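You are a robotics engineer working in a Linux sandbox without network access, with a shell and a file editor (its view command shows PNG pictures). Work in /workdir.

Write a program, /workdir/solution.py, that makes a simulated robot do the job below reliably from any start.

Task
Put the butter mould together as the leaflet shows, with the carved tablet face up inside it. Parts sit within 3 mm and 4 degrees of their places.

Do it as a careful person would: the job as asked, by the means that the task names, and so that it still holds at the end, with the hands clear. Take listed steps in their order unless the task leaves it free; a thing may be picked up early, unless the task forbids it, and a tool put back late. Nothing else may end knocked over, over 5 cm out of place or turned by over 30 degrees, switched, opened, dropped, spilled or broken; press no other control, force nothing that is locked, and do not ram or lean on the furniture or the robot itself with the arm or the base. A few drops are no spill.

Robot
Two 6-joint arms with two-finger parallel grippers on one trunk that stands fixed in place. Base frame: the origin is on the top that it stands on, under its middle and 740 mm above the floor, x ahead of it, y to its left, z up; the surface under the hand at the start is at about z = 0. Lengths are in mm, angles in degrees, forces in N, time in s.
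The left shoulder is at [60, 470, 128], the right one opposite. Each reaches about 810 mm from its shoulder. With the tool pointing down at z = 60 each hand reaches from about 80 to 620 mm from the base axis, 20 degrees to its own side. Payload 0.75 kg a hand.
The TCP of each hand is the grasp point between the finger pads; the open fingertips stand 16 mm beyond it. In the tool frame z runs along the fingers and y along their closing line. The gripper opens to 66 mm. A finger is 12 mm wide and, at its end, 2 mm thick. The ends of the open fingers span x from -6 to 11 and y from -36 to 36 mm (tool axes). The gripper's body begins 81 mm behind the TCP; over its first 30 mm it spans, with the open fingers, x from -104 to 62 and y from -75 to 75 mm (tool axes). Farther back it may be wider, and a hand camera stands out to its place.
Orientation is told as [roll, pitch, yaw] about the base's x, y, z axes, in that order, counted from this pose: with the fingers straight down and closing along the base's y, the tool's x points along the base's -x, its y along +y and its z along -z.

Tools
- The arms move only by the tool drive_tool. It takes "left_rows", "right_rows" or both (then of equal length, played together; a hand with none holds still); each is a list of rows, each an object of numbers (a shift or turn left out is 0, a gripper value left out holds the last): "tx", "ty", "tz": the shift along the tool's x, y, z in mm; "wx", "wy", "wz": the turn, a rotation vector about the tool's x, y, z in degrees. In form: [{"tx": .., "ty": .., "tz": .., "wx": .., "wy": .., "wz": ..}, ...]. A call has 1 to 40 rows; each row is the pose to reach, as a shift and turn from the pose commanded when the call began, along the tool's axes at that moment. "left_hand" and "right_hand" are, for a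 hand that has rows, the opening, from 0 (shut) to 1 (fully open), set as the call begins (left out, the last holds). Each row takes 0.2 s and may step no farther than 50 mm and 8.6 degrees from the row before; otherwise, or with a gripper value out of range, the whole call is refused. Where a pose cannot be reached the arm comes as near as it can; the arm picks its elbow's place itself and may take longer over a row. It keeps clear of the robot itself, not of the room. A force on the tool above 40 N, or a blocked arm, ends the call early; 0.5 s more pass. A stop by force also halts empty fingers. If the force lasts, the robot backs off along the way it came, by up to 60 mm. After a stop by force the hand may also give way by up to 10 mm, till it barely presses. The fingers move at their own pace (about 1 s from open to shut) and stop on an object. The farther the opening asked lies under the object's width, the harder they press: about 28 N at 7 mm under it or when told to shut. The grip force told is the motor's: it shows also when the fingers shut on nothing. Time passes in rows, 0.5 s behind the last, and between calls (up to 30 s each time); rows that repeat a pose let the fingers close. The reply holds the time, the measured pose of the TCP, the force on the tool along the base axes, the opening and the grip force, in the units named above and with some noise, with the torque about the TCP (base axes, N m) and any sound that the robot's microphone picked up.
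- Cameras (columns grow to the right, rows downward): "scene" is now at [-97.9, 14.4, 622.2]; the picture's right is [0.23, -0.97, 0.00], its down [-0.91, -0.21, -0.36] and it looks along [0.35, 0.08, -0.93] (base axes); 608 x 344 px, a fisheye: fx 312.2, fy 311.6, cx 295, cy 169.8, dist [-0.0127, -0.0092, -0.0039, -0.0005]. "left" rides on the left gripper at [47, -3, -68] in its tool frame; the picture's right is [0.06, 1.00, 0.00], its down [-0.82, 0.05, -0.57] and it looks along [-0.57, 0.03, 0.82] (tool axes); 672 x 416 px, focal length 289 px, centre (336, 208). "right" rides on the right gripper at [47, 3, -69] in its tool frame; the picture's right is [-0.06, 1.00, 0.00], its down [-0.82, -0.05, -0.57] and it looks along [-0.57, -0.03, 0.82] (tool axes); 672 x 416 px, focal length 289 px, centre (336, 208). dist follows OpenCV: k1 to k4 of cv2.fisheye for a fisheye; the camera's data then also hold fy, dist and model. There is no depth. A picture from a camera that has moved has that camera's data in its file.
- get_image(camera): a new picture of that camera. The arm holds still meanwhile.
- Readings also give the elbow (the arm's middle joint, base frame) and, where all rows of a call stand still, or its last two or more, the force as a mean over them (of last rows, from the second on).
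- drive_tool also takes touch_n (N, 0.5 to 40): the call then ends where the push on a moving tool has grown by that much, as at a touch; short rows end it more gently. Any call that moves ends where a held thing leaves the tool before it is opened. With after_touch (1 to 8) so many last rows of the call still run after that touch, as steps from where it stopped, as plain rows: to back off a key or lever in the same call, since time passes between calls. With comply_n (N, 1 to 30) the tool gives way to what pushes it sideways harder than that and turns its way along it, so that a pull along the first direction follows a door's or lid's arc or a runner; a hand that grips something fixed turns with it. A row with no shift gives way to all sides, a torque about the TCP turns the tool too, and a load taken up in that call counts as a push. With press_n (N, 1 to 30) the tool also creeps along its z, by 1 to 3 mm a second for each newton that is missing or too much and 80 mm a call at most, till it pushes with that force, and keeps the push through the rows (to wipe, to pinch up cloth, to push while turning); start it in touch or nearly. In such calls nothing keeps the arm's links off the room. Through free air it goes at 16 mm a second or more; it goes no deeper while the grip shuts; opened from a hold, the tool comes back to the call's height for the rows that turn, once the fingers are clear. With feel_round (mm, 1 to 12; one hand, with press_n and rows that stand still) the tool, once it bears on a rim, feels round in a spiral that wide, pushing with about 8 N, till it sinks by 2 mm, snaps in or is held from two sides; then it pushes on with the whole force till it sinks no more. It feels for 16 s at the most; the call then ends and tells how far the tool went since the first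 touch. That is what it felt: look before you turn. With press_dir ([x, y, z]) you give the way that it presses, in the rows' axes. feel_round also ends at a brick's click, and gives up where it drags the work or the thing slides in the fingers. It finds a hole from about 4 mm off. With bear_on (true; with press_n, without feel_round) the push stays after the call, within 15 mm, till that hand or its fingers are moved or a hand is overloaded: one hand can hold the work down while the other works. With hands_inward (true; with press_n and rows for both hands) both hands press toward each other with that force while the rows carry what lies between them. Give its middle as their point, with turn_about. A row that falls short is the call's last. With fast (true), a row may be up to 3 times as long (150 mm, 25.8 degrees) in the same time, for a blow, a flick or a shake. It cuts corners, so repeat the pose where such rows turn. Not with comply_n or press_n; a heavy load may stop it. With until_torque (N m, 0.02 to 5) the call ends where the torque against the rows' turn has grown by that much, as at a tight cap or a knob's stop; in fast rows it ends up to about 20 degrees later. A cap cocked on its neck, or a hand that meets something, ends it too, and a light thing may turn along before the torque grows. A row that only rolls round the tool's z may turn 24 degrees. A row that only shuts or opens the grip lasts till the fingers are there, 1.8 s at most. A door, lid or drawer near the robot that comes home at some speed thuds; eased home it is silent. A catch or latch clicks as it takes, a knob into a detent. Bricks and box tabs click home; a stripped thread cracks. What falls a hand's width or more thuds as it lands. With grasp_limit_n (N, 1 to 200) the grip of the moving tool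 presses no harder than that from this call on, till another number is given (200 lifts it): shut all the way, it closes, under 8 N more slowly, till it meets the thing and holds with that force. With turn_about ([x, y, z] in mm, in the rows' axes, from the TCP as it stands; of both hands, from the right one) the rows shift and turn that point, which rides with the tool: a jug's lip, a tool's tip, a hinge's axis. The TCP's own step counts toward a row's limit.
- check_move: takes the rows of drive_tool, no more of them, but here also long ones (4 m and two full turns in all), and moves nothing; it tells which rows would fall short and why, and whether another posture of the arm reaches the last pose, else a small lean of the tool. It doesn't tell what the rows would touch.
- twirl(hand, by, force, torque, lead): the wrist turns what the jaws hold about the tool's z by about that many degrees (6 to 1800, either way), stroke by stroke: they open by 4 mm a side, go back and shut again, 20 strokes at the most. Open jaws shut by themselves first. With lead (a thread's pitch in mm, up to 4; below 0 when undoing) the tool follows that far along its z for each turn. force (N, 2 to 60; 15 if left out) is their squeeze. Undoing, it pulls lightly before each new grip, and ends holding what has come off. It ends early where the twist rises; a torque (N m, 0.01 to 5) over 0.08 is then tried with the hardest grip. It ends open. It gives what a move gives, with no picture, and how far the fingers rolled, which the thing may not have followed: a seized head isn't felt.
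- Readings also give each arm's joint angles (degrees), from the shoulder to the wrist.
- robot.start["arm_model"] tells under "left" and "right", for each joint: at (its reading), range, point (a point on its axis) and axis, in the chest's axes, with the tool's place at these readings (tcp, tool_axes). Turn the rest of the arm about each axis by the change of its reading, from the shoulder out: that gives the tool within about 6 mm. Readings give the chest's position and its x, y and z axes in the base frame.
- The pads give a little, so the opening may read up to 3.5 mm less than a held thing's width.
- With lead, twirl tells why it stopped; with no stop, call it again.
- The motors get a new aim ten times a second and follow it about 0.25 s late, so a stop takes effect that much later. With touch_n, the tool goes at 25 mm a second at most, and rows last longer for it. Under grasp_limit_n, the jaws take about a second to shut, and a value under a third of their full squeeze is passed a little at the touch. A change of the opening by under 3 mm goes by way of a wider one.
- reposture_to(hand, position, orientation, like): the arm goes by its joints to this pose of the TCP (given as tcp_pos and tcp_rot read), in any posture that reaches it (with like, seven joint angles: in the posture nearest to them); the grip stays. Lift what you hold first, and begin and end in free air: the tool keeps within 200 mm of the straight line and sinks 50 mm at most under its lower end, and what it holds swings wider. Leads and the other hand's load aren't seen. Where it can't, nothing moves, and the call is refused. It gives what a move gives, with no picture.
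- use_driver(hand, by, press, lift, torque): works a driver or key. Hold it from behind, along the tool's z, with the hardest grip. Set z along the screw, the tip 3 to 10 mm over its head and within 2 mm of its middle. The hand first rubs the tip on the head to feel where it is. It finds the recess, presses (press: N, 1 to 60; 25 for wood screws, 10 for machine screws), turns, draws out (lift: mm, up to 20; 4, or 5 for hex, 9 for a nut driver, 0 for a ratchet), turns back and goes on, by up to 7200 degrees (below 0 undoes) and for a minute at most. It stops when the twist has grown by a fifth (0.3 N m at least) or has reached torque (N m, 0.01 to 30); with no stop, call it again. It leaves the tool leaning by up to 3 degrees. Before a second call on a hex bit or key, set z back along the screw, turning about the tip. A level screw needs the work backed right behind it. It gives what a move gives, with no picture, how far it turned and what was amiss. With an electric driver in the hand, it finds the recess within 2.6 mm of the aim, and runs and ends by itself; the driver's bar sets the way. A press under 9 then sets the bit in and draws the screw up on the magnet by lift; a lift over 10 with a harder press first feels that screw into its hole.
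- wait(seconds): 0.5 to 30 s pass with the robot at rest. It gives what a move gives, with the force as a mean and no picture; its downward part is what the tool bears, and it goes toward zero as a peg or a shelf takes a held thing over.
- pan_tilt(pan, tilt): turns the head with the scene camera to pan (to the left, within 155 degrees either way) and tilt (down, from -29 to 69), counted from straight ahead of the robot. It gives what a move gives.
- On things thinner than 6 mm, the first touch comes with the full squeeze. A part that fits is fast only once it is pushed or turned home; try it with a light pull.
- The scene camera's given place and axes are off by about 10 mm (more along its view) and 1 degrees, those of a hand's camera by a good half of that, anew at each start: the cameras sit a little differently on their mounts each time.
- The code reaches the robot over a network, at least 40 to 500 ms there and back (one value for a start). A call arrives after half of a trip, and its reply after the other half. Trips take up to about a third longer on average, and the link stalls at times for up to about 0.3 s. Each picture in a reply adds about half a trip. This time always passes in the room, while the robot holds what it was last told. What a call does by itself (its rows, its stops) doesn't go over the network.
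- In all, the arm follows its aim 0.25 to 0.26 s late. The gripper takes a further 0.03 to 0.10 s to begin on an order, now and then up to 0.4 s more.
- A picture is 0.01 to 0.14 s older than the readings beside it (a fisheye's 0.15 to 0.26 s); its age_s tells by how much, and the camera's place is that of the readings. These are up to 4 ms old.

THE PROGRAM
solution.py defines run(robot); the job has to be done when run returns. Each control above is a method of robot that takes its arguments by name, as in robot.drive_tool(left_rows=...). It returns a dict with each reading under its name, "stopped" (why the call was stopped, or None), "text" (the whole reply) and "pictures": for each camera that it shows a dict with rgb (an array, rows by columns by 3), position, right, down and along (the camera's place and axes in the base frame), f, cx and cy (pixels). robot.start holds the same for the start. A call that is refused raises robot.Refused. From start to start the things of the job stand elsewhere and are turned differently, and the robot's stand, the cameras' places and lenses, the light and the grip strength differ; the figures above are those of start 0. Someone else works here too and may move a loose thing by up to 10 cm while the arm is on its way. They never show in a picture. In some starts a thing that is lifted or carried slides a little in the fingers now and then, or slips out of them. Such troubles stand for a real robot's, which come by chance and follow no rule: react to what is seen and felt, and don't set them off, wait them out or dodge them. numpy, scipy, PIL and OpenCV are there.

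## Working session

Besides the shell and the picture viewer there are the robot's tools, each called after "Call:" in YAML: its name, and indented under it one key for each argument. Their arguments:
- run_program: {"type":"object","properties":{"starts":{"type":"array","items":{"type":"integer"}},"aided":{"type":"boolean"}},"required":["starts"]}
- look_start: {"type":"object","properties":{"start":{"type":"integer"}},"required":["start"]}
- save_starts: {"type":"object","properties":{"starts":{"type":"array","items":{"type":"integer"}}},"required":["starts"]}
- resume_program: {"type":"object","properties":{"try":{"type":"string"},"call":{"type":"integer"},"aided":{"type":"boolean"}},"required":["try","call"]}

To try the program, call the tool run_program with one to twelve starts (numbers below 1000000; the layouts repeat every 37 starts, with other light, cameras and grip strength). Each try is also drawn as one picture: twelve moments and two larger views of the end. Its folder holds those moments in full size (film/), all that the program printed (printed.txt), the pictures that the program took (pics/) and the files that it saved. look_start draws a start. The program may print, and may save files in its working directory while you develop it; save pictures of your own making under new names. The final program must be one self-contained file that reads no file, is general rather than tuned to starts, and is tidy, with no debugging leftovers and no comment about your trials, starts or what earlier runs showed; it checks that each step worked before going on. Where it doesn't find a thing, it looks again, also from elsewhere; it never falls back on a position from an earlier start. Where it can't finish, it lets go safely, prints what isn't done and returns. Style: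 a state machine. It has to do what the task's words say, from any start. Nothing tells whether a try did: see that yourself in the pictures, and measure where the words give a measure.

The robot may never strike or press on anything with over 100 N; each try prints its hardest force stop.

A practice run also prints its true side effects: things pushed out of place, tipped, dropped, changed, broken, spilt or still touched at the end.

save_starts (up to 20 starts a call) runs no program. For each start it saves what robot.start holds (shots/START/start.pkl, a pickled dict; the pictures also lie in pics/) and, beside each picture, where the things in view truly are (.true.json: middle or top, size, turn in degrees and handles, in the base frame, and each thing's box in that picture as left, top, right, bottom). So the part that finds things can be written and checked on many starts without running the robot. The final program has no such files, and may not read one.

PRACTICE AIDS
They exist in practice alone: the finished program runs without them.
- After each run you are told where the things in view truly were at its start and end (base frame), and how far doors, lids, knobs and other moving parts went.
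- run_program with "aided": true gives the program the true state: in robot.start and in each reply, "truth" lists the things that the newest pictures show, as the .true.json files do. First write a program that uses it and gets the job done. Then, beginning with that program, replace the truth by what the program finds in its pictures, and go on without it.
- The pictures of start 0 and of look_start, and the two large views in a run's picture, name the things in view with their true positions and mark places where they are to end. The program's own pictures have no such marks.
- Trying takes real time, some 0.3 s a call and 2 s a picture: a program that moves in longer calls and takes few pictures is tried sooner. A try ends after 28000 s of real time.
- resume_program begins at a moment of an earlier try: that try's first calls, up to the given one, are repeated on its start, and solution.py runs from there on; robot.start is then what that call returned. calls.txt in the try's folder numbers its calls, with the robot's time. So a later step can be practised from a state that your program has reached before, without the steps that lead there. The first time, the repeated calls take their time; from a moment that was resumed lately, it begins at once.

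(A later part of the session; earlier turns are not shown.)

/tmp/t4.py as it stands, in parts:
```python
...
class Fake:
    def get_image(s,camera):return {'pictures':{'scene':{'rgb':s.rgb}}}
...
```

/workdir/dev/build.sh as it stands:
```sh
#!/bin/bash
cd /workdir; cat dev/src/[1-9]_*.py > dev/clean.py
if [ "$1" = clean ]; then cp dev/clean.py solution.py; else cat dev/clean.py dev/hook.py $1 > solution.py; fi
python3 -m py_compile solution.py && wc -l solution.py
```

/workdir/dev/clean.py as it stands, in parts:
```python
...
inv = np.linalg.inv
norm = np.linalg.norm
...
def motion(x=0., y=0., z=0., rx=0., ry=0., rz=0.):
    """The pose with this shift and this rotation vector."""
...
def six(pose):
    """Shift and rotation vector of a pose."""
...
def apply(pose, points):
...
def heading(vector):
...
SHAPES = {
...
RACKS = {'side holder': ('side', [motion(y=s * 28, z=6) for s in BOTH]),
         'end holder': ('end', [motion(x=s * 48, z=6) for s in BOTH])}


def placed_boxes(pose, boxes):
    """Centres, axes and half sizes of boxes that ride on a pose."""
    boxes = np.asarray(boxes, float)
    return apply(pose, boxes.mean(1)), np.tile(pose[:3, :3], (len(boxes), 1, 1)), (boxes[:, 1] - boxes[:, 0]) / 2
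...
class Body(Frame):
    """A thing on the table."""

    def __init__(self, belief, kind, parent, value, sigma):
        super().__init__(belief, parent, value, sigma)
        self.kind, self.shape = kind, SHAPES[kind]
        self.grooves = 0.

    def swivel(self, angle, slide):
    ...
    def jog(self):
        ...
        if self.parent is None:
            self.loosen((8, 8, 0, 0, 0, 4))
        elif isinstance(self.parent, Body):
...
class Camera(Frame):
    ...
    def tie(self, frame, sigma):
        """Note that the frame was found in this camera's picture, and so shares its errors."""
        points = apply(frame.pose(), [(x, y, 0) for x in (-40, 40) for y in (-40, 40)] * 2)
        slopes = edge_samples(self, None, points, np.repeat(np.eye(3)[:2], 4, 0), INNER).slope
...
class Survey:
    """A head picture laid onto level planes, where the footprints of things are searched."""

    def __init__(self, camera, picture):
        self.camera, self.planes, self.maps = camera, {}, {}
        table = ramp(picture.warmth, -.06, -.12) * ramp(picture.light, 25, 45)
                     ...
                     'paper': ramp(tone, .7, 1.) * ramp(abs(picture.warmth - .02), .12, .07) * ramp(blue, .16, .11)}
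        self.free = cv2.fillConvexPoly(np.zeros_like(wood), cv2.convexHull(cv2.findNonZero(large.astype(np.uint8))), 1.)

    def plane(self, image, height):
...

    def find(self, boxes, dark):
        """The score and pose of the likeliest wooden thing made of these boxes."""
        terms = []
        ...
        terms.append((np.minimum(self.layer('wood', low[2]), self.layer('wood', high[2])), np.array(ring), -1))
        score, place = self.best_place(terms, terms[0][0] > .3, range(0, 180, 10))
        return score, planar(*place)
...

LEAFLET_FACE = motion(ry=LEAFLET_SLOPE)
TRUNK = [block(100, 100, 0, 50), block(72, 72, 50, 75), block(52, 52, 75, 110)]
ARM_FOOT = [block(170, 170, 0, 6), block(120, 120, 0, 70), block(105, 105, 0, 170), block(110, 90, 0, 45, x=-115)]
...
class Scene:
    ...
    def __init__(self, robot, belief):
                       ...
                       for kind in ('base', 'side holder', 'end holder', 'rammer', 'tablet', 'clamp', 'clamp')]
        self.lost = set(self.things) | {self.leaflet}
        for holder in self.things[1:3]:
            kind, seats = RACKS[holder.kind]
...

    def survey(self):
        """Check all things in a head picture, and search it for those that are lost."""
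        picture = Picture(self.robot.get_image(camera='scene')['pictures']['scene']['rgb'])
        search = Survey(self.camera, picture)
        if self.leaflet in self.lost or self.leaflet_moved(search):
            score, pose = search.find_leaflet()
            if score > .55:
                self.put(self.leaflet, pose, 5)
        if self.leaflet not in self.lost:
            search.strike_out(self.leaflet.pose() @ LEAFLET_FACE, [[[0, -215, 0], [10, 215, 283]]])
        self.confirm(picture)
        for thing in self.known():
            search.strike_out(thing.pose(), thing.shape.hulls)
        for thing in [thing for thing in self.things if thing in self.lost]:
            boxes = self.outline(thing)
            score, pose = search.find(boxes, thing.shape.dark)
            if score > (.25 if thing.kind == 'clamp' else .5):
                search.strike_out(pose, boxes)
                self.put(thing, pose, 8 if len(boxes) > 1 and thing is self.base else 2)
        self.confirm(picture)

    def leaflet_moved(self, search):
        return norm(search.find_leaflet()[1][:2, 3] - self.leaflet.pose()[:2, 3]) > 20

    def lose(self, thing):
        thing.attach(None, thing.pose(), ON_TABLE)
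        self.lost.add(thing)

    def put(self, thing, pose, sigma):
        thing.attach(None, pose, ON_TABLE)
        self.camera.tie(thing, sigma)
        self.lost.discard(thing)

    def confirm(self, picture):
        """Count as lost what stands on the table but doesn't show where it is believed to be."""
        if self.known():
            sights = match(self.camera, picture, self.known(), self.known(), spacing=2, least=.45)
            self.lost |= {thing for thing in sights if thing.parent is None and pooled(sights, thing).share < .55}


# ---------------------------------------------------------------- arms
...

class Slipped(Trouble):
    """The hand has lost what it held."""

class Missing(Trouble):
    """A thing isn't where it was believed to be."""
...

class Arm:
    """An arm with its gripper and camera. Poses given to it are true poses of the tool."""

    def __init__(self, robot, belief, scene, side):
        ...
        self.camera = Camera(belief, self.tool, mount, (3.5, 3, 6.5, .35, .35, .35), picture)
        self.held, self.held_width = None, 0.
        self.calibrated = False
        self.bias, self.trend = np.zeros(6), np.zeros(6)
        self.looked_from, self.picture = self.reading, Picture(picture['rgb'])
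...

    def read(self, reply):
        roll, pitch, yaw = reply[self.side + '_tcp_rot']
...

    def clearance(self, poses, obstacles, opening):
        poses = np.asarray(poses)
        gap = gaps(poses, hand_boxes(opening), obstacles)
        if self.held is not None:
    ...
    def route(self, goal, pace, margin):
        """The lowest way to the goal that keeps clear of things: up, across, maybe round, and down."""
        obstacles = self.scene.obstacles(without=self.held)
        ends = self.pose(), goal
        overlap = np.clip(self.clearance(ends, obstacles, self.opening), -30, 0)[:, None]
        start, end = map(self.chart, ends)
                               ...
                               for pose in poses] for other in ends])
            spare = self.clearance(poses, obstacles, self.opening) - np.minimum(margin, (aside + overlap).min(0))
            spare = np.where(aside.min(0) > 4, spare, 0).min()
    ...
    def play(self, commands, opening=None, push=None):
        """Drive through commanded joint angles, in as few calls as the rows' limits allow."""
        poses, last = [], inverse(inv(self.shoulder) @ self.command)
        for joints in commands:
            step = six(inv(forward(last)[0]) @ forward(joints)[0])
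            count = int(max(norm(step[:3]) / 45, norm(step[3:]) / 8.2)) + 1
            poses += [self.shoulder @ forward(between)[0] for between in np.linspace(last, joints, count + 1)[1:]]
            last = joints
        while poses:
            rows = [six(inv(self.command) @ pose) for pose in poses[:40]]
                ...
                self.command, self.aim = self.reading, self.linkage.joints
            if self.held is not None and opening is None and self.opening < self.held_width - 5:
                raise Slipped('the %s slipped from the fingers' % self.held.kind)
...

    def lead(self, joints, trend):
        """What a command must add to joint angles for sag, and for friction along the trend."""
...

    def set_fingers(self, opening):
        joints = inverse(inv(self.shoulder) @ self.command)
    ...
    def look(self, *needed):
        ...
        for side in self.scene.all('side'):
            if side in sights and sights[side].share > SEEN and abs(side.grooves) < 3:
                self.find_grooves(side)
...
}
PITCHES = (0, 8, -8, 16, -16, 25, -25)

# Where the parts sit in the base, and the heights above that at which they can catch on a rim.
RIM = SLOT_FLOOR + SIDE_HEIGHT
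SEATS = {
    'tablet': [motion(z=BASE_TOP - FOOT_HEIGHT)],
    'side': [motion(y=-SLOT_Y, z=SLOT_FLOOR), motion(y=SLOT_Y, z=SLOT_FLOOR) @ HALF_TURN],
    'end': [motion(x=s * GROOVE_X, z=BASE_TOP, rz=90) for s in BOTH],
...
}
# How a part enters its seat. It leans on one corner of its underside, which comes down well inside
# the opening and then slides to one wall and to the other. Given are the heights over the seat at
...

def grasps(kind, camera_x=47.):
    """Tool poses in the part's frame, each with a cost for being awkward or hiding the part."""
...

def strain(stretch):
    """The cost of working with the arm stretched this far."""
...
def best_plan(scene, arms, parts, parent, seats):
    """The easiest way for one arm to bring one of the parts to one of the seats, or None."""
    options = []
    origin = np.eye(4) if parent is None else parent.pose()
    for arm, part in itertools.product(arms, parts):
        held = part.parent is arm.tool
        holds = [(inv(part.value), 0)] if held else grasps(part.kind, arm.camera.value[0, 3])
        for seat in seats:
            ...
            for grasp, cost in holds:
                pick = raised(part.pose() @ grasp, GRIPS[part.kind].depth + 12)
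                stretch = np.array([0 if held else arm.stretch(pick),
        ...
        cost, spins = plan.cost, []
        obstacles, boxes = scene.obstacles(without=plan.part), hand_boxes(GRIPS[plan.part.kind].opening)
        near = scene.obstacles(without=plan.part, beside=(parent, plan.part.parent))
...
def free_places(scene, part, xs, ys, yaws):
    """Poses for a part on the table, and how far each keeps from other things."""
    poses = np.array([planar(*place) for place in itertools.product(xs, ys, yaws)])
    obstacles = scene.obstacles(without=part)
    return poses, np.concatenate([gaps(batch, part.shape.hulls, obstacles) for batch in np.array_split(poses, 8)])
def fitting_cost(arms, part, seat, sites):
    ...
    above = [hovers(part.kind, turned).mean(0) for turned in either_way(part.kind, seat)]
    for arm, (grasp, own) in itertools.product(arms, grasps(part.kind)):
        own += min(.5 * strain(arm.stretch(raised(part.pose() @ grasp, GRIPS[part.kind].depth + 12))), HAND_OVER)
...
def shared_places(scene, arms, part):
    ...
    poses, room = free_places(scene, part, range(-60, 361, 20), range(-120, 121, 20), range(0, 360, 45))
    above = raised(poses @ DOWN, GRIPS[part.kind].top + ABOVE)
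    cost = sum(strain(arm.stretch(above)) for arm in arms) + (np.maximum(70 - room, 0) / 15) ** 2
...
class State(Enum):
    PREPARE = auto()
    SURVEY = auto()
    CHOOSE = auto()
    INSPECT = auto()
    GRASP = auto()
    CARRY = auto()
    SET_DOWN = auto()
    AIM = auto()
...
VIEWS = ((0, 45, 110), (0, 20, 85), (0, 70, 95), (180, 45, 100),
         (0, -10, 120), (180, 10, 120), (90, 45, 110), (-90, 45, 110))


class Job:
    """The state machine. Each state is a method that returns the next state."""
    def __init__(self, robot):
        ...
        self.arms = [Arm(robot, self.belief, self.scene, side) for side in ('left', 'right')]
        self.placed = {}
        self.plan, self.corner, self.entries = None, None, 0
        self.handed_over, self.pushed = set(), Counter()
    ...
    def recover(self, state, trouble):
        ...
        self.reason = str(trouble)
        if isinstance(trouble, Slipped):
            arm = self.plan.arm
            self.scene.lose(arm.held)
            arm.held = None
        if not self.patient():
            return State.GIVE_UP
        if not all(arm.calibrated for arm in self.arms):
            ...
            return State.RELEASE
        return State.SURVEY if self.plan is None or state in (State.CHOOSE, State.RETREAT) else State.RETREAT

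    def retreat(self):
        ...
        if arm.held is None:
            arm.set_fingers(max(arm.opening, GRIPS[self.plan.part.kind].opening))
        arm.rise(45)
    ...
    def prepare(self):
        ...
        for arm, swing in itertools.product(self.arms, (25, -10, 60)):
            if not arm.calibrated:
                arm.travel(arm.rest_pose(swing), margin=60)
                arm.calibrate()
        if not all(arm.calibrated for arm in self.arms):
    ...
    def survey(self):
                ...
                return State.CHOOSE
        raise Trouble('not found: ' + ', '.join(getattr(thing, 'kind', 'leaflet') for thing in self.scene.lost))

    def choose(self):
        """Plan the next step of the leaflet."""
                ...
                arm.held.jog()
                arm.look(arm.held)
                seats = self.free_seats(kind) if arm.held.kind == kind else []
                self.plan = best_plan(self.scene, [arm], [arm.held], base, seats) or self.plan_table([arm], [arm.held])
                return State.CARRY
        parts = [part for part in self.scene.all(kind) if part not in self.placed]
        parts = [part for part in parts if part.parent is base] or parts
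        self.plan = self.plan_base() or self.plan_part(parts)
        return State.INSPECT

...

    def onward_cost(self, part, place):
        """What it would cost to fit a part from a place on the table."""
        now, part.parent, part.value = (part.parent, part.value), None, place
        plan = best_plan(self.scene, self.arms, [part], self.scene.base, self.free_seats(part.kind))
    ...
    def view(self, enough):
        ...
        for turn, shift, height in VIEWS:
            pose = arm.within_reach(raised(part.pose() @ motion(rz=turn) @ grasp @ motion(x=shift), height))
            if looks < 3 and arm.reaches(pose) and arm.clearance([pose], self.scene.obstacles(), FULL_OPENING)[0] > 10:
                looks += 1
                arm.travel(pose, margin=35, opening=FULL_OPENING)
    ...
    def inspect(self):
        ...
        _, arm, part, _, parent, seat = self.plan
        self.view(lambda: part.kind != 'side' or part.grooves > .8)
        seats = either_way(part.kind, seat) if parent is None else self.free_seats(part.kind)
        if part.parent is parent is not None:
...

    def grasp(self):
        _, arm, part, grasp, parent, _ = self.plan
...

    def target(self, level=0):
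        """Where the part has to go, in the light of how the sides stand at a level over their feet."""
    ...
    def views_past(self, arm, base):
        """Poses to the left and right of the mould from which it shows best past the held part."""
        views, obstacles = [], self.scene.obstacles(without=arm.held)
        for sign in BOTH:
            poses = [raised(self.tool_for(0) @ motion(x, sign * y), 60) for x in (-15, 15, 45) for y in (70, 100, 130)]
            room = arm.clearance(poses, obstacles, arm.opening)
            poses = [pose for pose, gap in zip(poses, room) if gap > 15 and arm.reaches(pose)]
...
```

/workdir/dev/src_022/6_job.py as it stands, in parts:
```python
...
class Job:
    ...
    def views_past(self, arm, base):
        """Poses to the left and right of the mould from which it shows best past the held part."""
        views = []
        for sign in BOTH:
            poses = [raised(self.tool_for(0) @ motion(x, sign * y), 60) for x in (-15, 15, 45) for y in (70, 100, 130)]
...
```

View /workdir/runs/026_start94/film.png

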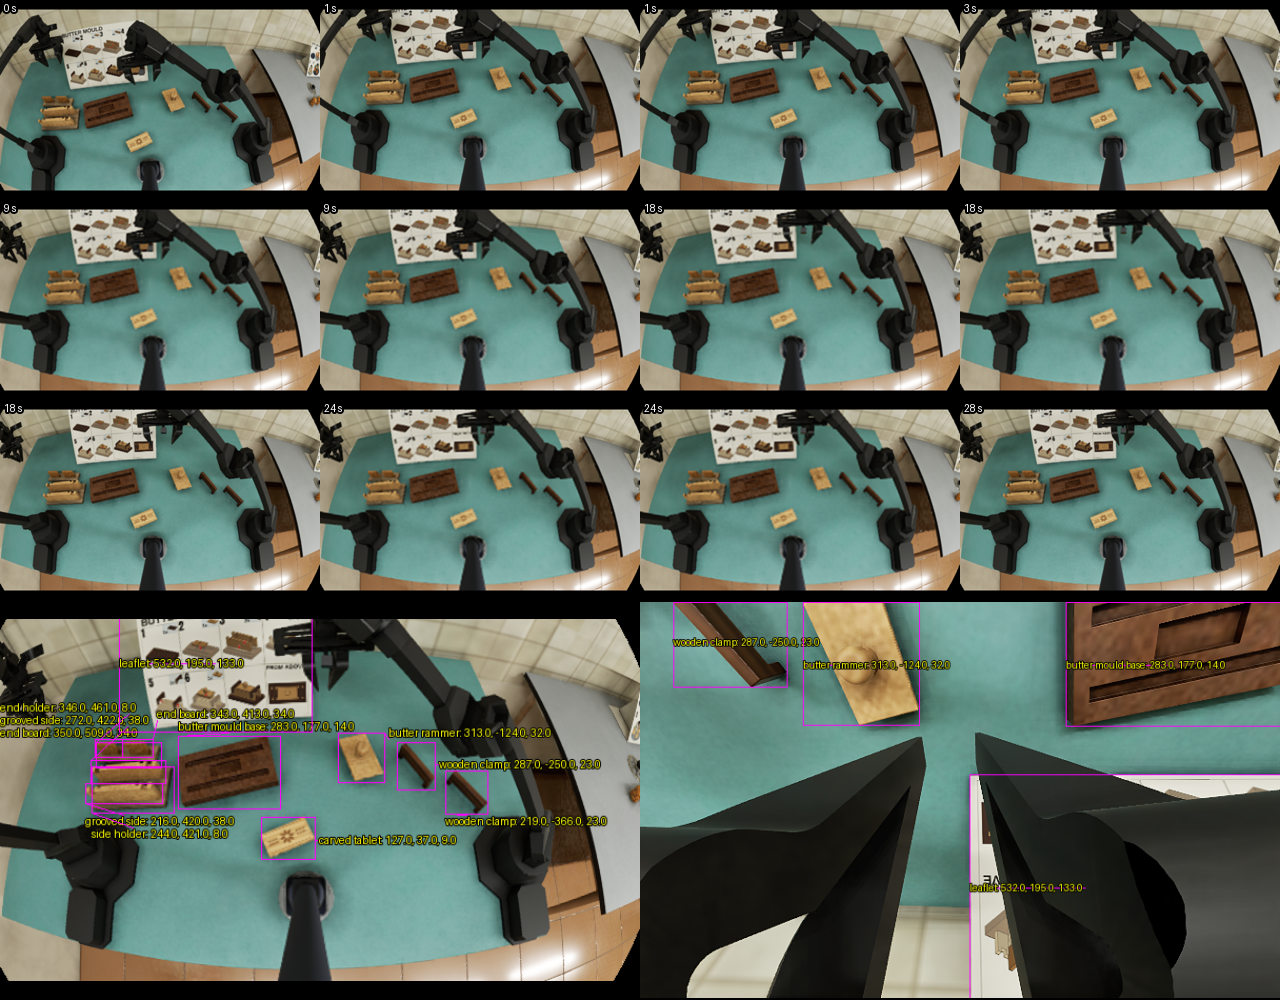

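Call:
save_starts:
  starts: [93,94]

```text
shots/93: start.pkl, pics/000_scene.true.json, pics/000_right.true.json, pics/000_left.true.json
shots/94: start.pkl, pics/000_scene.true.json, pics/000_right.true.json, pics/000_left.true.json
```

```bash
cd /workdir; python3 - <<'E'
import pickle,glob,numpy as np
rows=[]
for d in sorted(glob.glob('shots/*/start.pkl'),key=lambda p:int(p.split('/')[1])):
    s=pickle.load(open(d,'rb'));rows.append((int(d.split('/')[1]),s['right_joint angles'],s['left_joint angles'],s['right_tcp_pos']))
for r in sorted(rows,key=lambda r:r[1][3])[:7]:print(r)
print(sorted(r[2][3] for r in rows)[:4],len(rows))
s=pickle.load(open('shots/94/start.pkl','rb'));print([j['range'] for j in s['arm_model']['right']['joints']] if 'joints' in s['arm_model']['right'] else s['arm_model']['right'].keys())
E
```

```text
(94, [64.3, 53.5, 0.0, 8.8, 0.0, 120.6, 64.2], [17.6, -3.0, 0.0, 89.1, 0.0, 94.5, 17.5], [291.1, 9.3, 198.5])
(0, [64.2, 46.6, 0.0, 18.4, 0.1, 115.8, 64.1], [-2.7, -12.7, 0.0, 84.3, 0.0, 108.9, -2.7], [290.0, 5.6, 217.6])
(10, [55.9, 41.2, 0.0, 28.7, 0.1, 111.0, 55.8], [39.3, 2.5, 0.0, 80.4, 0.1, 97.8, 39.2], [352.2, -38.5, 217.9])
(2, [63.5, 38.6, 0.0, 33.4, 0.0, 108.8, 63.4], [37.9, -2.9, 0.0, 81.2, 0.0, 102.3, 37.8], [289.8, -8.0, 218.6])
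(14, [63.5, 38.1, 0.0, 34.4, 0.0, 108.4, 63.4], [36.2, -10.1, 0.0, 80.2, 0.1, 110.4, 36.2], [290.0, -9.2, 218.1])
(28, [54.8, 33.3, 0.0, 42.9, 0.0, 104.7, 54.7], [38.3, -1.4, 0.0, 82.7, -0.1, 99.4, 38.2], [349.7, -59.1, 218.6])
(26, [53.5, 27.3, 0.0, 47.1, 0.0, 106.4, 53.4], [26.0, 3.5, 0.0, 87.1, -0.1, 90.0, 25.9], [343.4, -86.9, 248.4])
[36.9, 39.8, 41.2, 44.0] 39
dict_keys(['at', 'range', 'point', 'axis', 'slides', 'tcp', 'tool_axes'])
```

```bash
cd /workdir; python3 - <<'E'
import cv2,numpy as np
a=cv2.imread('runs/026_start93/ov/003.png');b=cv2.imread('runs/026_start93/ov/003.jpg');print(a.shape,b.shape)
b=cv2.resize(b,a.shape[1::-1]) if b.shape!=a.shape else b
c=cv2.imread('runs/026_start93/ov/003.jpg');k=c.shape[0]/a.shape[0]
A=cv2.resize(a[60:260,280:560],None,fx=2.6,fy=2.6,interpolation=cv2.INTER_CUBIC);C=cv2.resize(c[int(60*k):int(260*k),int(280*k):int(560*k)],A.shape[1::-1],interpolation=cv2.INTER_CUBIC)
cv2.imwrite('pics/a.png',np.hstack([A,C]))
E
```

```text
(344, 608, 3) (344, 608, 3)
```

View /workdir/pics/a.png

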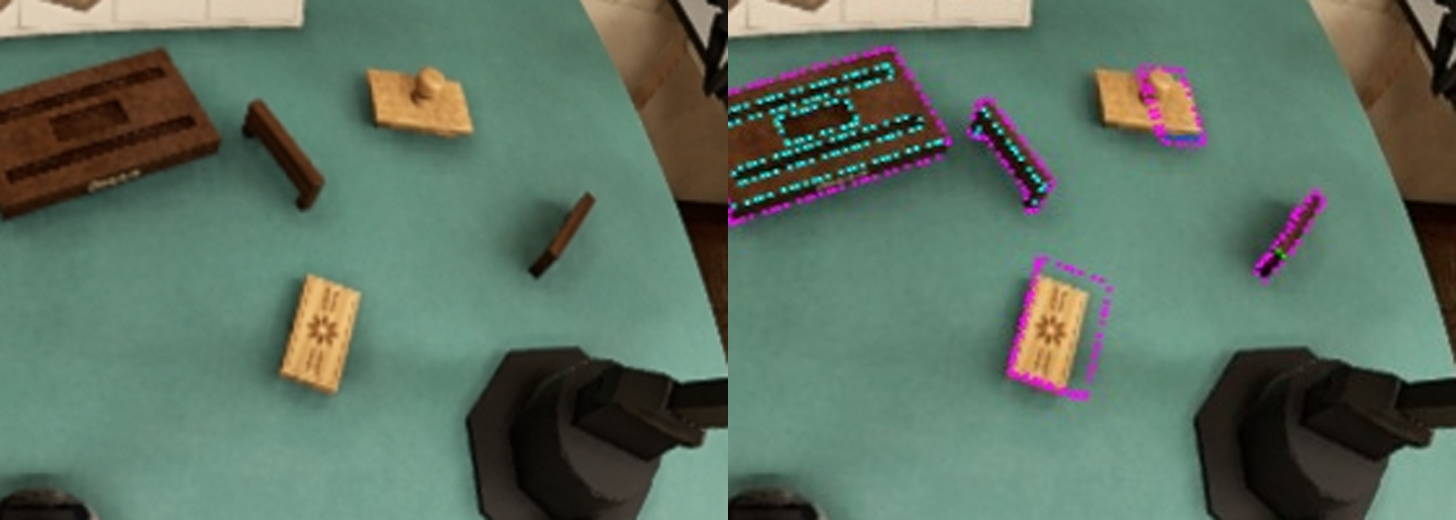

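```bash
cd /workdir; W=170 dev/lg.sh 026 87 505 535 | head -14; echo; W=170 dev/lg.sh 026 90 395 436| head -20; for s in 86 89 91 92 95; do echo $s; grep -B6 "side does not sit" runs/026_start$s/dev.txt | grep "RESULT\|SEATED" | sed 's/  */ /g' | cut -c1-200; done; python3 - <<'E'
import cv2,numpy as np,glob
ims=[]
for s,box in((87,(20,200,330,600)),(90,(90,270,150,420))):
    f=sorted(glob.glob(f'runs/026_start{s}/ov/*.png'))[-1];a=cv2.imread(f);ims.append(cv2.resize(a[box[0]:box[1],box[2]:box[3]],None,fx=2.6,fy=2.6,interpolation=cv2.INTER_CUBIC))
cv2.imwrite('pics/a.png',np.hstack(ims))
E
```

```text
[ 508] plan right clamp cost 1.1 grasp [-15. 0. 49. 0. 0. 0.] at [ 415. -308. -0.] seat [ 74. 0. 53. 0. 0. -90.]
[ 508] GRASP call 230 right clamp w 66.2
[ 523] CARRY call 237 right clamp w 13.1
[ 525] STOPPED stopped in row 8 (right hand): the held thing left the tool; the commanded pose is now the measured one
[ 525] RECOVER call 238 right clamp w 0.1 Slipped('the clamp slipped from the fingers')
[ 525] RETREAT call 238 right clamp w 0.1
[ 530] SURVEY call 241

[ 399] CHOOSE call 197
[ 399] plan left end cost 5.4 grasp [-4. 0. 44. 0. 0. 0.] at [353. 127. 6.] seat [100. 80. 0. 0. 0. -90.]
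[ 399] INSPECT call 197 left end w 65.9
[ 405] plan left end cost 1.3 grasp [ 5. -0. 44. 13. -0. 180.] at [353. 127. 6.] seat [100. 80. 0. 0. 0. 90.]
[ 405] GRASP call 199 left end w 65.9
[ 425] CARRY call 207 left end w 8.7
[ 429] TEXT ['heard: thud']
[ 429] RECOVER call 208 left end w 0.3 Slipped('the end slipped from the fingers')
[ 429] RETREAT call 208 left end w 0.3
[ 434] SURVEY call 211
86
[ 477] SEATED end [-0.9 0.3 -0.4 -0.5 -0.1 -0. ] true [-1.2 0.6 0. ] tilt 0 err [ 0.2 0. -0.4] others [ 3. 0.7 11. 1.3]
89
[ 456] SEATED end [-0.7 0.4 -0.1 -0.3 -0.2 0.3] true [-2. 0. 0.] tilt 0 err [ 1.2 0.6 -0.1] others [1.2 0.9 9.8 1.6]
91
[ 365] SEATED end [-1.1 0.1 -0.7 0.1 -0.5 0. ] true [-1. -0.3 0. ] tilt 0 err [-0.3 0.3 -0.7] others [ 0.5 10.4 0.7]
92
[ 358] SEATED end [-1.3 -0.5 -1.2 0.1 -0.3 0.6] true [-2.1 0.3 0. ] tilt 0 err [ 0.7 -0.8 -1.2] others [ 0.7 0.4 10.5]
95
[ 468] SEATED end [-1.3 -0.2 -0.6 -0.7 0.7 -0.2] true [-1.2 -0.2 0. ] tilt 0 err [ 0.3 0.3 -0.6] others [ 1.6 11.4 1.4 1.3]
```

View /workdir/pics/a.png

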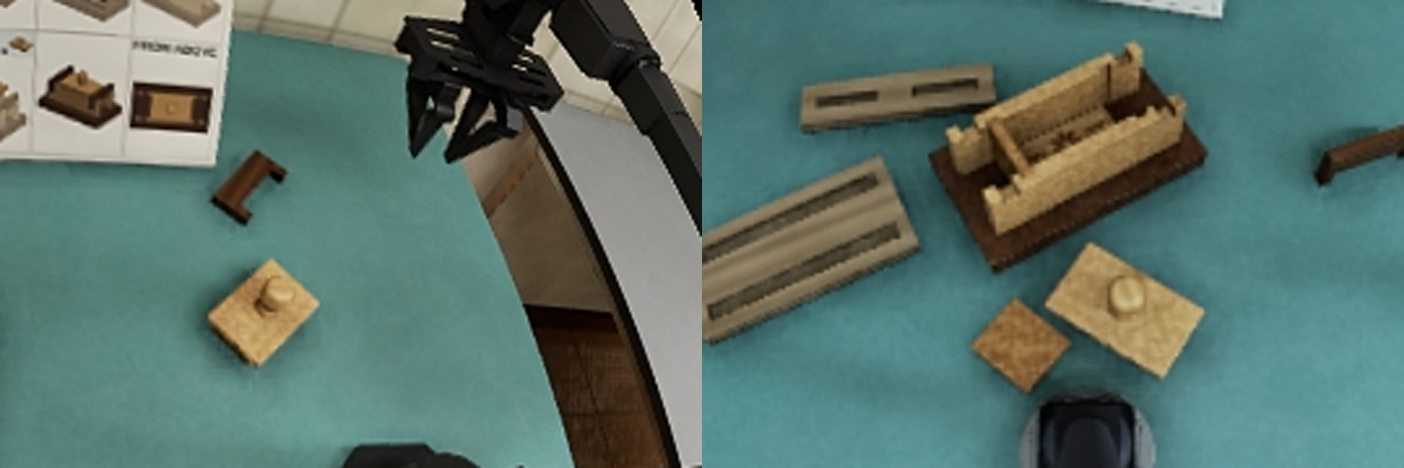

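```bash
cd /workdir; python3 - <<'E'
exec(open('/workdir/dev/ed.py').read())
def rep(p,a,b,n=1):
    s=open(p).read();assert s.count(a)==n,(s.count(a),a);open(p,'w').write(s.replace(a,b))
# ---- belief
rep(B,'''    """A thing on the table."""

    def __init__(self, belief, kind, parent, value, sigma):
        super().__init__(belief, parent, value, sigma)
        self.kind, self.shape = kind, SHAPES[kind]
        self.grooves = 0.
''','''    """A thing on the table. Of a board that has fallen flat, face tells which way its y points up."""

    def __init__(self, belief, kind, parent, value, sigma):
        super().__init__(belief, parent, value, sigma)
        self.kind, self.shape = kind, SHAPES[kind]
        self.face, self.grooves = 0, 0.

    def rest(self):
        """Its pose from the middle of its footprint, as it stands or lies."""
        _, half, height = self.shape.bounds[1] * abs(self.face)
        return motion(z=half, rx=90 * self.face) @ motion(z=-height / 2)

    def footprint(self):
        return self.pose() @ inv(self.rest())
''')
rep(B,"self.loosen((8, 8, 0, 0, 0, 4))","self.loosen((8, 8, 0, 0, 0, 4), inv(self.rest()))")
rep(B,"points = apply(frame.pose(), [(x, y, 0) for x in (-40, 40) for y in (-40, 40)] * 2)","points = frame.pose()[:3, 3] + [(x, y, 0) for x in (-40, 40) for y in (-40, 40)] * 2")
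# ---- geometry: seats move here
s=open(P).read();i=s.index('# Where the parts sit in the base');j=s.index('# How a part enters its seat')
seats=s[i:j];open(P,'w').write(s[:i]+s[j:])
seats=seats.replace('# Where the parts sit in the base, and the heights above that at which they can catch on a rim.','# Where the parts sit in the base.')
rep(G,"""for s in BOTH])}


def placed_boxes""","""for s in BOTH])}
BOARDS = ('side', 'end', 'clamp')
"""+seats+"""

def placed_boxes""")
# ---- survey
rep(S,'"""A head picture laid onto','"""A picture laid onto')
rep(S,"self.camera, self.planes, self.maps = camera, {}, {}","self.camera, self.picture, self.planes, self.maps = camera, picture, {}, {}")
rep(S,'''        self.free = cv2.fillConvexPoly(np.zeros_like(wood), cv2.convexHull(cv2.findNonZero(large.astype(np.uint8))), 1.)
''','''        top = cv2.convexHull(cv2.findNonZero(large.astype(np.uint8)))
        self.free = cv2.fillConvexPoly(np.zeros_like(wood), top, 1.) * ~picture.mask
''')
rep(S,'''    def find(self, boxes, dark):
        """The score and pose of the likeliest wooden thing made of these boxes."""''','''    def find(self, boxes, dark, yaw):
        """The score and pose of the likeliest wooden thing made of these boxes, within a quarter turn of a yaw."""''')
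rep(S,"terms[0][0] > .3, range(0, 180, 10))","terms[0][0] > .3, yaw + np.arange(-85, 90, 10))")
rep(S,'''LEAFLET_FACE = motion(ry=LEAFLET_SLOPE)
''','''Guess = namedtuple('Guess', 'score parent place face')
LEAFLET_FACE = motion(ry=LEAFLET_SLOPE)
''')
rep(S,"        self.lost = set(self.things) | {self.leaflet}\n","        self.lost, self.met = set(self.things) | {self.leaflet}, set()\n")
sub(S,"    def survey(self):",None,"@@@");s=open(S).read();s=s[:s.index("@@@")]+'''    def survey(self):
        """Check all things in a head picture, and search it for those that are lost."""
        survey = Survey(self.camera, Picture(self.robot.get_image(camera='scene')['pictures']['scene']['rgb']))
        score, pose = survey.find_leaflet()
        if score > .55 and (self.leaflet in self.lost or norm((pose - self.leaflet.pose())[:2, 3]) > 20):
            self.leaflet.attach(None, pose, ON_TABLE)
            self.camera.tie(self.leaflet, 5)
            self.lost.discard(self.leaflet)
        # While something is lost, another thing may have been taken for it.
        self.confirm(survey, self.things, .65 if self.lost else .55)
        self.search(survey)

    def search(self, survey):
        """Look for the lost things in a picture, the plainest first."""
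        if self.leaflet not in self.lost:
            survey.strike_out(self.leaflet.pose() @ LEAFLET_FACE, [[[0, -215, 0], [10, 215, 283]]])
        for thing in self.known():
            survey.strike_out(thing.pose(), thing.shape.hulls)
        lost = [thing for thing in self.things if thing in self.lost]
        for thing in sorted(lost, key=lambda thing: -max([0] + [guess.score for guess in self.guesses(survey, thing)])):
            if self.place(survey.camera, survey.picture, thing, self.guesses(survey, thing)):
                survey.strike_out(thing.pose(), self.outline(thing))
        if lost:
            self.confirm(survey, lost, .55)
        self.met.update(self.known())

    def guesses(self, survey, thing):
        """Where a lost thing may stand. One that was met before may also lie flat, or have fallen into a seat."""
        yaw = heading(thing.pose()[:, 0])
        score, place = survey.find(self.outline(thing), thing.shape.dark, yaw)
        found = [Guess(score, None, place, 0)] if score > (.25 if thing.kind in BOARDS else .5) else []
        if thing in self.met and thing.kind in BOARDS:
            length, thickness, height = np.ptp(thing.shape.bounds, axis=0)
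            score, place = survey.find(np.array([block(length, height, 0, thickness)]), thing.shape.dark, yaw)
            found += self.ways_to_lie(thing, place, score) if score > .35 else []
        for holder in self.known() if thing in self.met else ():
            kind, seats = RACKS.get(holder.kind, (thing.kind, SEATS.get(thing.kind, ()) if holder is self.base else ()))
            taken = [other.value for other in self.things if other.parent is holder and other.kind == kind]
            found += [Guess(0, holder, seat, 0) for seat in seats if kind == thing.kind
                      and all(norm((seat - other)[:3, 3]) > 20 for other in taken)]
        return found

    @staticmethod
    def ways_to_lie(board, place, score=1.):
        turns = (0, 90) if board.kind == 'end' else (0, 180)
        return [Guess(score, None, place @ motion(rz=turn), face) for turn in turns for face in BOTH]

    def place(self, camera, picture, thing, guesses):
        """Put a thing where the guess is that fits a picture best; tells whether any fits."""
        def assume(guess):
            thing.face = guess.face
            if guess.parent is None:
                thing.attach(None, guess.place @ thing.rest(), ON_TABLE, inv(thing.rest()))
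                camera.tie(thing, 8 if thing is self.base and len(group) > 1 else 3)
            else:
                thing.attach(guess.parent, guess.place, (1.5, 1, 2, 3, 2, 1))

        def merit(guess):
            assume(guess)
            sight = pooled(match(camera, picture, self.known(), group, group, spacing=2, least=0), thing)
            self.belief.restore(before)
            return sight.share * (sight.count >= 20) - (.5 if guess.parent is None else .8)

        group, before = [body for body in self.things if body.rides_on(thing)], self.belief.snapshot()
        self.lost.discard(thing)
        merits = [merit(guess) for guess in guesses]
        if max(merits, default=0) > 0:
            assume(guesses[np.argmax(merits)])
        else:
            self.lose(thing)
        return thing not in self.lost

    def lose(self, thing):
        thing.attach(None, thing.value if thing.parent is None else planar(0, 0, heading(thing.pose()[:, 0])), ON_TABLE)
        thing.face, thing.grooves = 0, 0.
        self.lost.add(thing)

    def confirm(self, survey, things, least):
        """Count as lost those of the things on the table that should show in a picture, but don't."""
        if self.known():
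            sights = match(survey.camera, survey.picture, self.known(), self.known(), self.known(), spacing=2, least=.45)
            for thing in things:
                if thing.parent is None and pooled(sights, thing).count >= 20 and pooled(sights, thing).share < least:
                    self.lose(thing)
''';open(S,'w').write(s)
# ---- arm
sub(A,"class Slipped(Trouble):","class Missing","")
rep(A,'''        self.held, self.held_width = None, 0.
        self.calibrated = False
''','''        self.held, self.held_width = None, 0.
        self.partner, self.calibrated = None, False
''')
rep(A,'''    def read(self, reply):''','''    def bend(self):
        """Draw a stretched arm in by its joints: rows can't tell which way its elbow has to go."""
        if self.stretch(self.reading) > LONGEST_REACH:
            goal = self.within_reach(self.reading)
            like = np.insert(inverse(inv(self.shoulder) @ goal), 2, 0)
            order = dict(self.posture, position=goal[:3, 3].tolist(), like=like.tolist())
            self.read(self.robot.reposture_to(hand=self.side, **order))
            self.anchor()

    def read(self, reply):''')
rep(A,'''    def clearance(self, poses, obstacles, opening):
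        poses = np.asarray(poses)
''','''    def clearance(self, poses, opening):
        """How far the hand and what it holds keep from things and from the other hand, at each pose."""
        other = placed_boxes(self.partner.pose(), hand_boxes(self.partner.opening))
        poses, obstacles = np.asarray(poses), join_boxes([self.scene.obstacles(without=self.held), other])
''')
rep(A,"        obstacles = self.scene.obstacles(without=self.held)\n        ends","        ends")
rep(A,"self.clearance(ends, obstacles, self.opening)","self.clearance(ends, self.opening)")
rep(A,"self.clearance(poses, obstacles, self.opening)","self.clearance(poses, self.opening)")
sub(A,"        poses, last = [], inverse(inv(self.shoulder) @ self.command)","        while poses:",'''        poses, last = [], inverse(inv(self.shoulder) @ self.command)
        for joints in commands:
            poses += [self.shoulder @ pose for pose in short_steps(last, joints)]
            last = joints
''')
rep(A,'''class Arm:
''','''def short_steps(start, end):
    """Tool poses on the way between two sets of joint angles, no farther apart than a row may step."""
    a, b = forward(start)[0], forward(end)[0]
    step = six(inv(a) @ b)
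    if norm(step[:3]) < 48 and norm(step[3:]) < 8.4 and abs(end - start).max() < 30:
        return [b]
    return short_steps(start, (start + end) / 2) + short_steps((start + end) / 2, end)


class Arm:
''')
sub(A,"            if self.held is not None and opening is None and","    def lead(",'''            elif push is None and distance(self.command, self.reading) > 80:
                self.anchor()
                raise Trouble('the %s arm did not follow' % self.side)
            if self.held is not None and opening is None and self.opening < self.held_width - 5:
                part, self.held = self.held, None
                self.scene.lose(part)
                raise Trouble('the %s slipped from the fingers' % part.kind)
            if reply['stopped']:
                raise Trouble(reply['stopped'])

''')
rep(A,'''    def set_fingers(self, opening):''','''    def withdraw(self, length):
        """Go back along the fingers."""
        self.slide(self.pose() @ motion(z=-length), 5.)

    def set_fingers(self, opening):''')
rep(A,"            if side in sights and sights[side].share > SEEN and abs(side.grooves) < 3:","            if side in sights and sights[side].share > SEEN and abs(side.grooves) < 3 and not side.face:")
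# ---- plan
rep(P,'''PITCHES = (0, 8, -8, 16, -16, 25, -25)
''','''PITCHES = (0, 8, -8, 16, -16, 25, -25)
# A board that lies flat is held by two of its edges, round one of these points (turn, x, z).
FLAT_GRIPS = {'side': Grip(64, 66, 14, 11.5, (), (), ()), 'end': Grip(59, 66, 10, 8, (), (), ()),
              'clamp': Grip(27, 36, 14, 11.5, (), (), ())}
FLAT_HOLDS = {'side': [(0, 0, 32), (0, 25, 32), (0, -25, 32)], 'end': [(90, 0, 14), (0, 22, 28), (0, -22, 28)],
              'clamp': [(0, 22, 32), (0, -22, 32)]}
''')
sub(P,"def grasps(kind","def strain",'''def grip_of(part):
    return (FLAT_GRIPS if part.face else GRIPS)[part.kind]


def pinch(grip, shift, pitch):
    """The tool's pose for a grip from above, from the middle of the part's footprint."""
    return motion(-shift, 0, grip.top - grip.depth / 2, ry=pitch) @ DOWN @ motion(*[0, 0, grip.depth / 2] - TIP)


def upright_grasps(kind, shifts, camera_x=47.):
    """Tool poses in the part's frame, each with a cost for being awkward or hiding the part."""
    grip, found = GRIPS[kind], []
    for turn, shift, pitch in itertools.product(grip.turns, shifts, PITCHES[:3] if kind == 'base' else PITCHES):
        pad = pinch(grip, shift, pitch)
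        reach, height = grip.landmark
        if kind == 'rammer' and turn % 180 == 0:
            reach = 56
        hidden = apply(inv(pad), [-reach, 0, height])[0] - (camera_x - 9)
        if kind == 'end':
            hidden = max(hidden, apply(pad, [camera_x, 0, -68])[0] + reach + 20)
        found.append((motion(rz=turn) @ pad, (pitch / 18) ** 2 + (shift / 22) ** 2 + min(2, max(0, hidden / 7)) ** 2))
    return found


def grasps(part, arm):
    """The ways to grasp a part as it stands or lies, each with its cost."""
    if not part.face:
        return upright_grasps(part.kind, GRIPS[part.kind].shifts, arm.camera.value[0, 3])
    found = []
    for (turn, x, z), half, pitch in itertools.product(FLAT_HOLDS[part.kind], (0, 180), PITCHES[:5]):
        pad = planar(*apply(part.rest(), [x, 0, z])[:2], turn + half) @ pinch(grip_of(part), 0, pitch)
        found.append((inv(part.rest()) @ pad, (pitch / 10) ** 2 + (x / 15) ** 2))
    return found


''')
rep(P,"grasps(part.kind, arm.camera.value[0, 3])","grasps(part, arm)")
rep(P,"pick = raised(part.pose() @ grasp, GRIPS[part.kind].depth + 12)","pick = raised(part.pose() @ grasp, grip_of(part).depth + 12)")
rep(P,"hand_boxes(GRIPS[plan.part.kind].opening)","hand_boxes(grip_of(plan.part).opening)")
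rep(P,"itertools.product(arms, grasps(part.kind)):","itertools.product(arms, grasps(part, arms[0])):")
rep(P,'''    poses = np.array([planar(*place) for place in itertools.product(xs, ys, yaws)])
''','''    poses = np.array([planar(*place) @ part.rest() for place in itertools.product(xs, ys, yaws)])
''')
rep(P,"above = raised(poses @ DOWN, GRIPS[part.kind].top + ABOVE)","above = raised(poses @ inv(part.rest()) @ DOWN, grip_of(part).top + ABOVE)")
open(P,'a').write('''

def offers(scene, arm, part):
    """Poses in which a flat board is held up aslant, its top toward the other arm; over free table first."""
    poses, room = free_places(scene, part, range(160, 301, 35), range(-100, 101, 50), (0,))
    slant = motion(z=170, rx=-45 * arm.outward) @ (np.eye(4) if part.face == arm.outward else HALF_TURN) @ part.rest()
    return [poses[i] @ inv(part.rest()) @ slant for i in np.argsort(-np.minimum(room, 60), kind='stable')]


def take_over_grasp(arm, part, pose, other_hand):
    """The best grasp on the top edge of a board at a pose that keeps clear of the hand that holds it, or None."""
    reach = part.shape.bounds[1, 0] - 8
    options = []
    for grasp, cost in upright_grasps(part.kind, [shift for shift in (0, 11, 22, 33, 44, 55) if shift < reach]):
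        poses = [pose @ motion(z=back) @ grasp for back in (0, 20, 60)]
        gap = gaps(poses, hand_boxes(GRIPS[part.kind].opening), other_hand).min()
        if gap > 3 and all(map(arm.reaches, poses)):
            options.append((cost + (max(0, 14 - gap) / 3) ** 2, grasp))
    return min(options, key=lambda option: option[0], default=(None, None))[1]
''')
# ---- job
rep(J,"    SURVEY = auto()\n","    SURVEY = auto()\n    SEARCH = auto()\n")
rep(J,"    CARRY = auto()\n","    OFFER = auto()\n    TAKE_OVER = auto()\n    CARRY = auto()\n")
rep(J,'''(-90, 45, 110))
''','''(-90, 45, 110))
# Places high over the table from which a hand searches it: x, y to its own side, and the turn.
LOOKOUTS = ((110, 180, 0), (320, 270, -90), (340, 170, -150), (200, 300, 90))
''')
rep(J,"        self.placed = {}\n","        self.arms[0].partner, self.arms[1].partner = self.arms[::-1]\n        self.placed = {}\n")
sub(J,"        if isinstance(trouble, Slipped):","        if not self.patient():",'''        if isinstance(trouble, Missing) and state is State.INSPECT and self.plan.part.parent is None:
            self.scene.lose(self.plan.part)
''')
rep(J,"state in (State.CHOOSE, State.RETREAT) else","state in (State.SEARCH, State.CHOOSE, State.RETREAT) else")
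rep(J,"arm.set_fingers(max(arm.opening, GRIPS[self.plan.part.kind].opening))","arm.set_fingers(max(arm.opening, grip_of(self.plan.part).opening))")
rep(J,'''                arm.held = None
                arm.set_fingers(GRIPS[self.plan.part.kind].opening)
''','''                part, arm.held = arm.held, None
                arm.set_fingers(grip_of(part).opening)
''')
rep(J,'''            if not arm.calibrated:
                arm.travel''','''            if not arm.calibrated:
                arm.bend()
                arm.travel''')
sub(J,"        raise Trouble('not found: '","    def choose",'''        return State.SEARCH

    def search(self):
        """Look for lost things with the hand cameras. The job can go on without those that it doesn't need."""
        for arm in [arm for arm in self.arms if arm.held is None]:
            for x, y, turn in LOOKOUTS:
                pose = motion(x, y * arm.outward, 200, rz=turn * arm.outward) @ DOWN
                if self.scene.lost and arm.reaches(pose) and arm.clearance([pose], FULL_OPENING)[0] > 30:
                    arm.travel(pose, margin=50, opening=FULL_OPENING)
                    arm.look()
                    self.scene.search(Survey(arm.camera, arm.picture))
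            arm.park()
        missed = [thing.kind for thing in self.scene.things if thing not in self.scene.known() and thing.kind not in RACKS]
        if missed:
            self.tries[len(self.placed)] += 3
            raise Trouble('not found: ' + ', '.join(missed))
        return State.CHOOSE

''')
rep(J,'''                arm.look(arm.held)
                seats''','''                arm.look(arm.held)
                if arm.held.face:
                    self.plan = self.plan_offer([arm], arm.held)
                    return State.OFFER
                seats''')
rep(J,'''        self.plan = self.plan_base() or self.plan_part(parts)
''','''        flat = [part for part in parts if part.face]
        self.plan = self.plan_offer(self.arms, flat[0]) if flat else self.plan_base() or self.plan_part(parts)
''')
rep(J,'''    def onward_cost(''','''    def plan_offer(self, arms, part):
        """How to lift a board that lies flat, and to hold it out so that the other hand can take it upright."""
        plans = []
        for arm in arms:
            for offer in offers(self.scene, arm, part)[:6]:
                plan = best_plan(self.scene, [arm], [part], None, [offer])
                if plan is not None and take_over_grasp(arm.partner, part, offer, offer @ plan.grasp) is not None:
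                    plans.append(plan)
                    break
        if not plans:
            raise Trouble('there is no way to lift the fallen %s' % part.kind)
        return min(plans, key=lambda plan: plan.cost)

    def onward_cost(''')
rep(P,"def take_over_grasp(arm, part, pose, other_hand):","def take_over_grasp(arm, part, pose, other_tool):")
rep(P,"    options = []\n    for grasp, cost in upright_grasps","    options, other_hand = [], placed_boxes(other_tool, hand_boxes(grip_of(part).width))\n    for grasp, cost in upright_grasps")
rep(J,'''        """What it would cost to fit a part from a place on the table."""
''','''        """What it would cost to fit a part from a place on the table."""
''')
rep(J,'''            pose = arm.within_reach(raised(part.pose() @ motion(rz=turn) @ grasp @ motion(x=shift), height))
            if looks < 3 and arm.reaches(pose) and arm.clearance([pose], self.scene.obstacles(), FULL_OPENING)[0] > 10:
''','''            pose = part.footprint() @ motion(rz=turn) @ part.rest() @ grasp @ motion(x=shift)
            pose = arm.within_reach(raised(pose, height))
            if looks < 3 and arm.reaches(pose) and arm.clearance([pose], FULL_OPENING)[0] > 10:
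''')
rep(J,'''        self.view(lambda: part.kind != 'side' or part.grooves > .8)
''','''        self.view(lambda: part.kind != 'side' or part.face or part.grooves > .8)
        if part.face:
            if not self.scene.place(arm.camera, arm.picture, part, self.scene.ways_to_lie(part, part.footprint())):
                raise Trouble('it is not clear how the %s lies' % part.kind)
            arm.look(part)
            self.plan = self.plan_offer([arm], part)
            return State.GRASP
''')
sub(J,"    def grasp(self):","    def target(",'''    def hover(self, arm, part, grasp, grip, up):
        """Bring the open fingers before their grasp, from the side that is up in the part's frame."""
        def before(length):
            return part.pose() @ motion(*np.multiply(up, grip.depth + length)) @ grasp

        arm.travel(before(30), opening=grip.opening)
        for _ in range(3):
            arm.settle(before(10))
            arm.look(part)
            miss = six(inv(before(10)) @ arm.pose())
            if norm(miss[:2]) < 3 and norm(miss[3:]) < 1.5:
                break

    def straddle(self):
        """Get the fingers round a board that all but fills them: one comes down first, and nudges it straight."""
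        _, arm, part, grasp, _, _ = self.plan
        grip, goal = grip_of(part), part.pose() @ grasp
        gap = arm.opening / 2

        def room(sign):
            return gaps([goal @ motion(y=sign * 7)], hand_boxes(arm.opening), self.scene.obstacles(without=part))[0]

        sign = max(BOTH, key=room)
        way = [goal @ motion(0, sign * (grip.width / 2 + out), TIP[2] - lift, rx=sign * roll) @ motion(0, -sign * gap, -TIP[2])
               for out, lift, roll in ((5, grip.depth + 6, 10), (5, 2, 10), (-3, 2, 10), (-5, 2, 0), (-5.5, 0, 0))]
        arm.settle(way[0], 2.)
        arm.follow(arm.line([arm.chart(pose) for pose in way], 1., 1.))

    def grasp(self):
        _, arm, part, grasp, parent, _ = self.plan
        grip = grip_of(part)
        self.hover(arm, part, grasp, grip, part.rest()[2, :3])
        if part.face:
            self.straddle()
        else:
            arm.settle(part.pose() @ grasp)
        if (arm.pose() - part.pose() @ grasp)[2, 3] > 3:
            raise Trouble('the fingers did not get round the %s' % part.kind)
        stuck = part.parent is parent is not None and self.deep() and self.pushed[part] < 2
        arm.take(part, grasp, grip.width)
        self.entries = 0
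        if stuck:
            self.pushed[part] += 1
            return State.SEAT
        arm.rise(8 if part.kind == 'base' else 25)
        return State.OFFER if part.face else State.CARRY

    def offer(self):
        """Hold a board that lay flat up aslant."""
        _, arm, part, _, _, seat = self.plan
        part.swivel(2, 1)
        arm.look(part)
        arm.travel(seat @ inv(part.value))
        part.swivel(1, .5)
        arm.look(part)
        return State.TAKE_OVER

    def take_over(self):
        """Take the offered board by its top edge with the other hand, to stand it on the table."""
        _, giver, part, _, _, _ = self.plan
        arm, grip = giver.partner, GRIPS[part.kind]
        grasp = take_over_grasp(arm, part, part.pose(), giver.pose())
        if grasp is None:
            raise Trouble('the other hand cannot take the %s' % part.kind)
        try:
            arm.travel(part.pose() @ motion(z=90) @ grasp @ motion(x=20), opening=grip.opening)
            arm.look(part)
            self.hover(arm, part, grasp, grip, (0, 0, 1))
            arm.settle(part.pose() @ grasp)
            arm.take(part, grasp, grip.width)
        except Trouble:
            arm.set_fingers(grip.opening)
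            arm.withdraw(60)
            arm.park()
            raise
        opening, giver.held, part.face = grip_of(part).opening, None, 0
        giver.set_fingers(opening)
        giver.withdraw(60)
        giver.park()
        part.swivel(2, 1)
        arm.look(part)
        self.plan = self.plan_table([arm], [part])
        return State.CARRY

''')
rep(J,"        views, obstacles = [], self.scene.obstacles(without=arm.held)\n","        views = []\n")
rep(J,"arm.clearance(poses, obstacles, arm.opening)","arm.clearance(poses, arm.opening)")
E
dev/build.sh; cat dev/dbg.py | head -60 | cut -c1-200
```

```text
2142 solution.py
import sys,pickle,json,time,glob
sys.path.insert(0,'/workdir/dev')
from mont import montage,save
np.set_printoptions(linewidth=200,suppress=True,precision=2)
def draw(camera,picture,bodies,rgb,scale=1,spacing=3.5,text=None):
    im=cv2.resize(rgb,None,fx=scale,fy=scale,interpolation=cv2.INTER_CUBIC) if scale!=1 else rgb.copy()
    if bodies:
        s=body_samples(camera,picture,bodies,bodies,spacing)
        for (u,v),k,o in zip(s.pixel,s.kind,s.owner): cv2.circle(im,(int(round((u*scale-.5)*16)),int(round((v*scale-.5)*16))),7,(255,0,255) if k else [(0,255,255),(0,80,255),(0,255,0)][o%3],-1,cv2.LIN
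    e=cv2.resize(picture.mask.astype(np.uint8),None,fx=scale,fy=scale,interpolation=cv2.INTER_NEAREST);im[(e-cv2.erode(e,np.ones((3,3))))>0]=(255,255,0)
    if text: cv2.putText(im,text,(4,im.shape[0]-22),0,0.45,(255,255,255),1)
    return im
NAMES={'butter mould base':'base','carved tablet':'tablet','grooved side':'side','end board':'end','wooden clamp':'clamp','butter rammer':'rammer','side holder':'side holder','end holder':'end holder'
def truth_pose(t): return motion(t['centre'][0],t['centre'][1],t['foot_top_z'][0],rz=t['yaw']+(90 if t['name'] in('wooden clamp','leaflet') else 0))
def truth_err(kind,pose,tr):
    c=[truth_pose(t) for t in tr if NAMES[t['name']]==kind]
    if not c: return np.full(4,np.nan)
    if kind=='leaflet':c=[T@motion(x=-96) for T in c]
    T=min(c,key=lambda T:norm(T[:3,3]-pose[:3,3]));return np.r_[pose[:3,3]-T[:3,3],(heading(pose[:,0])-heading(T[:,0])+90)%180-90]
import io
def pdump(obj,path):
    G=globals()
    class P(pickle.Pickler):
        def persistent_id(s,o):
            if isinstance(o,type) and G.get(o.__name__) is o and o.__module__==G['Belief'].__module__: return 'c:'+o.__name__
            if isinstance(o,G['Shape']): return 's:'+[k for k,v in G['SHAPES'].items() if v is o][0]
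            if type(o).__name__=='Spy': return 'robot'
            if type(o).__name__=='Picture': return 'none'
    with open(path,'wb') as f:P(f).dump(obj)
def pload(path,robot=None):
    G=globals()
    class U(pickle.Unpickler):
        def persistent_load(s,i): return robot if i=='robot' else None if i=='none' else G[i[2:]] if i[0]=='c' else G['SHAPES'][i[2:]]
    return U(open(path,'rb')).load()
```

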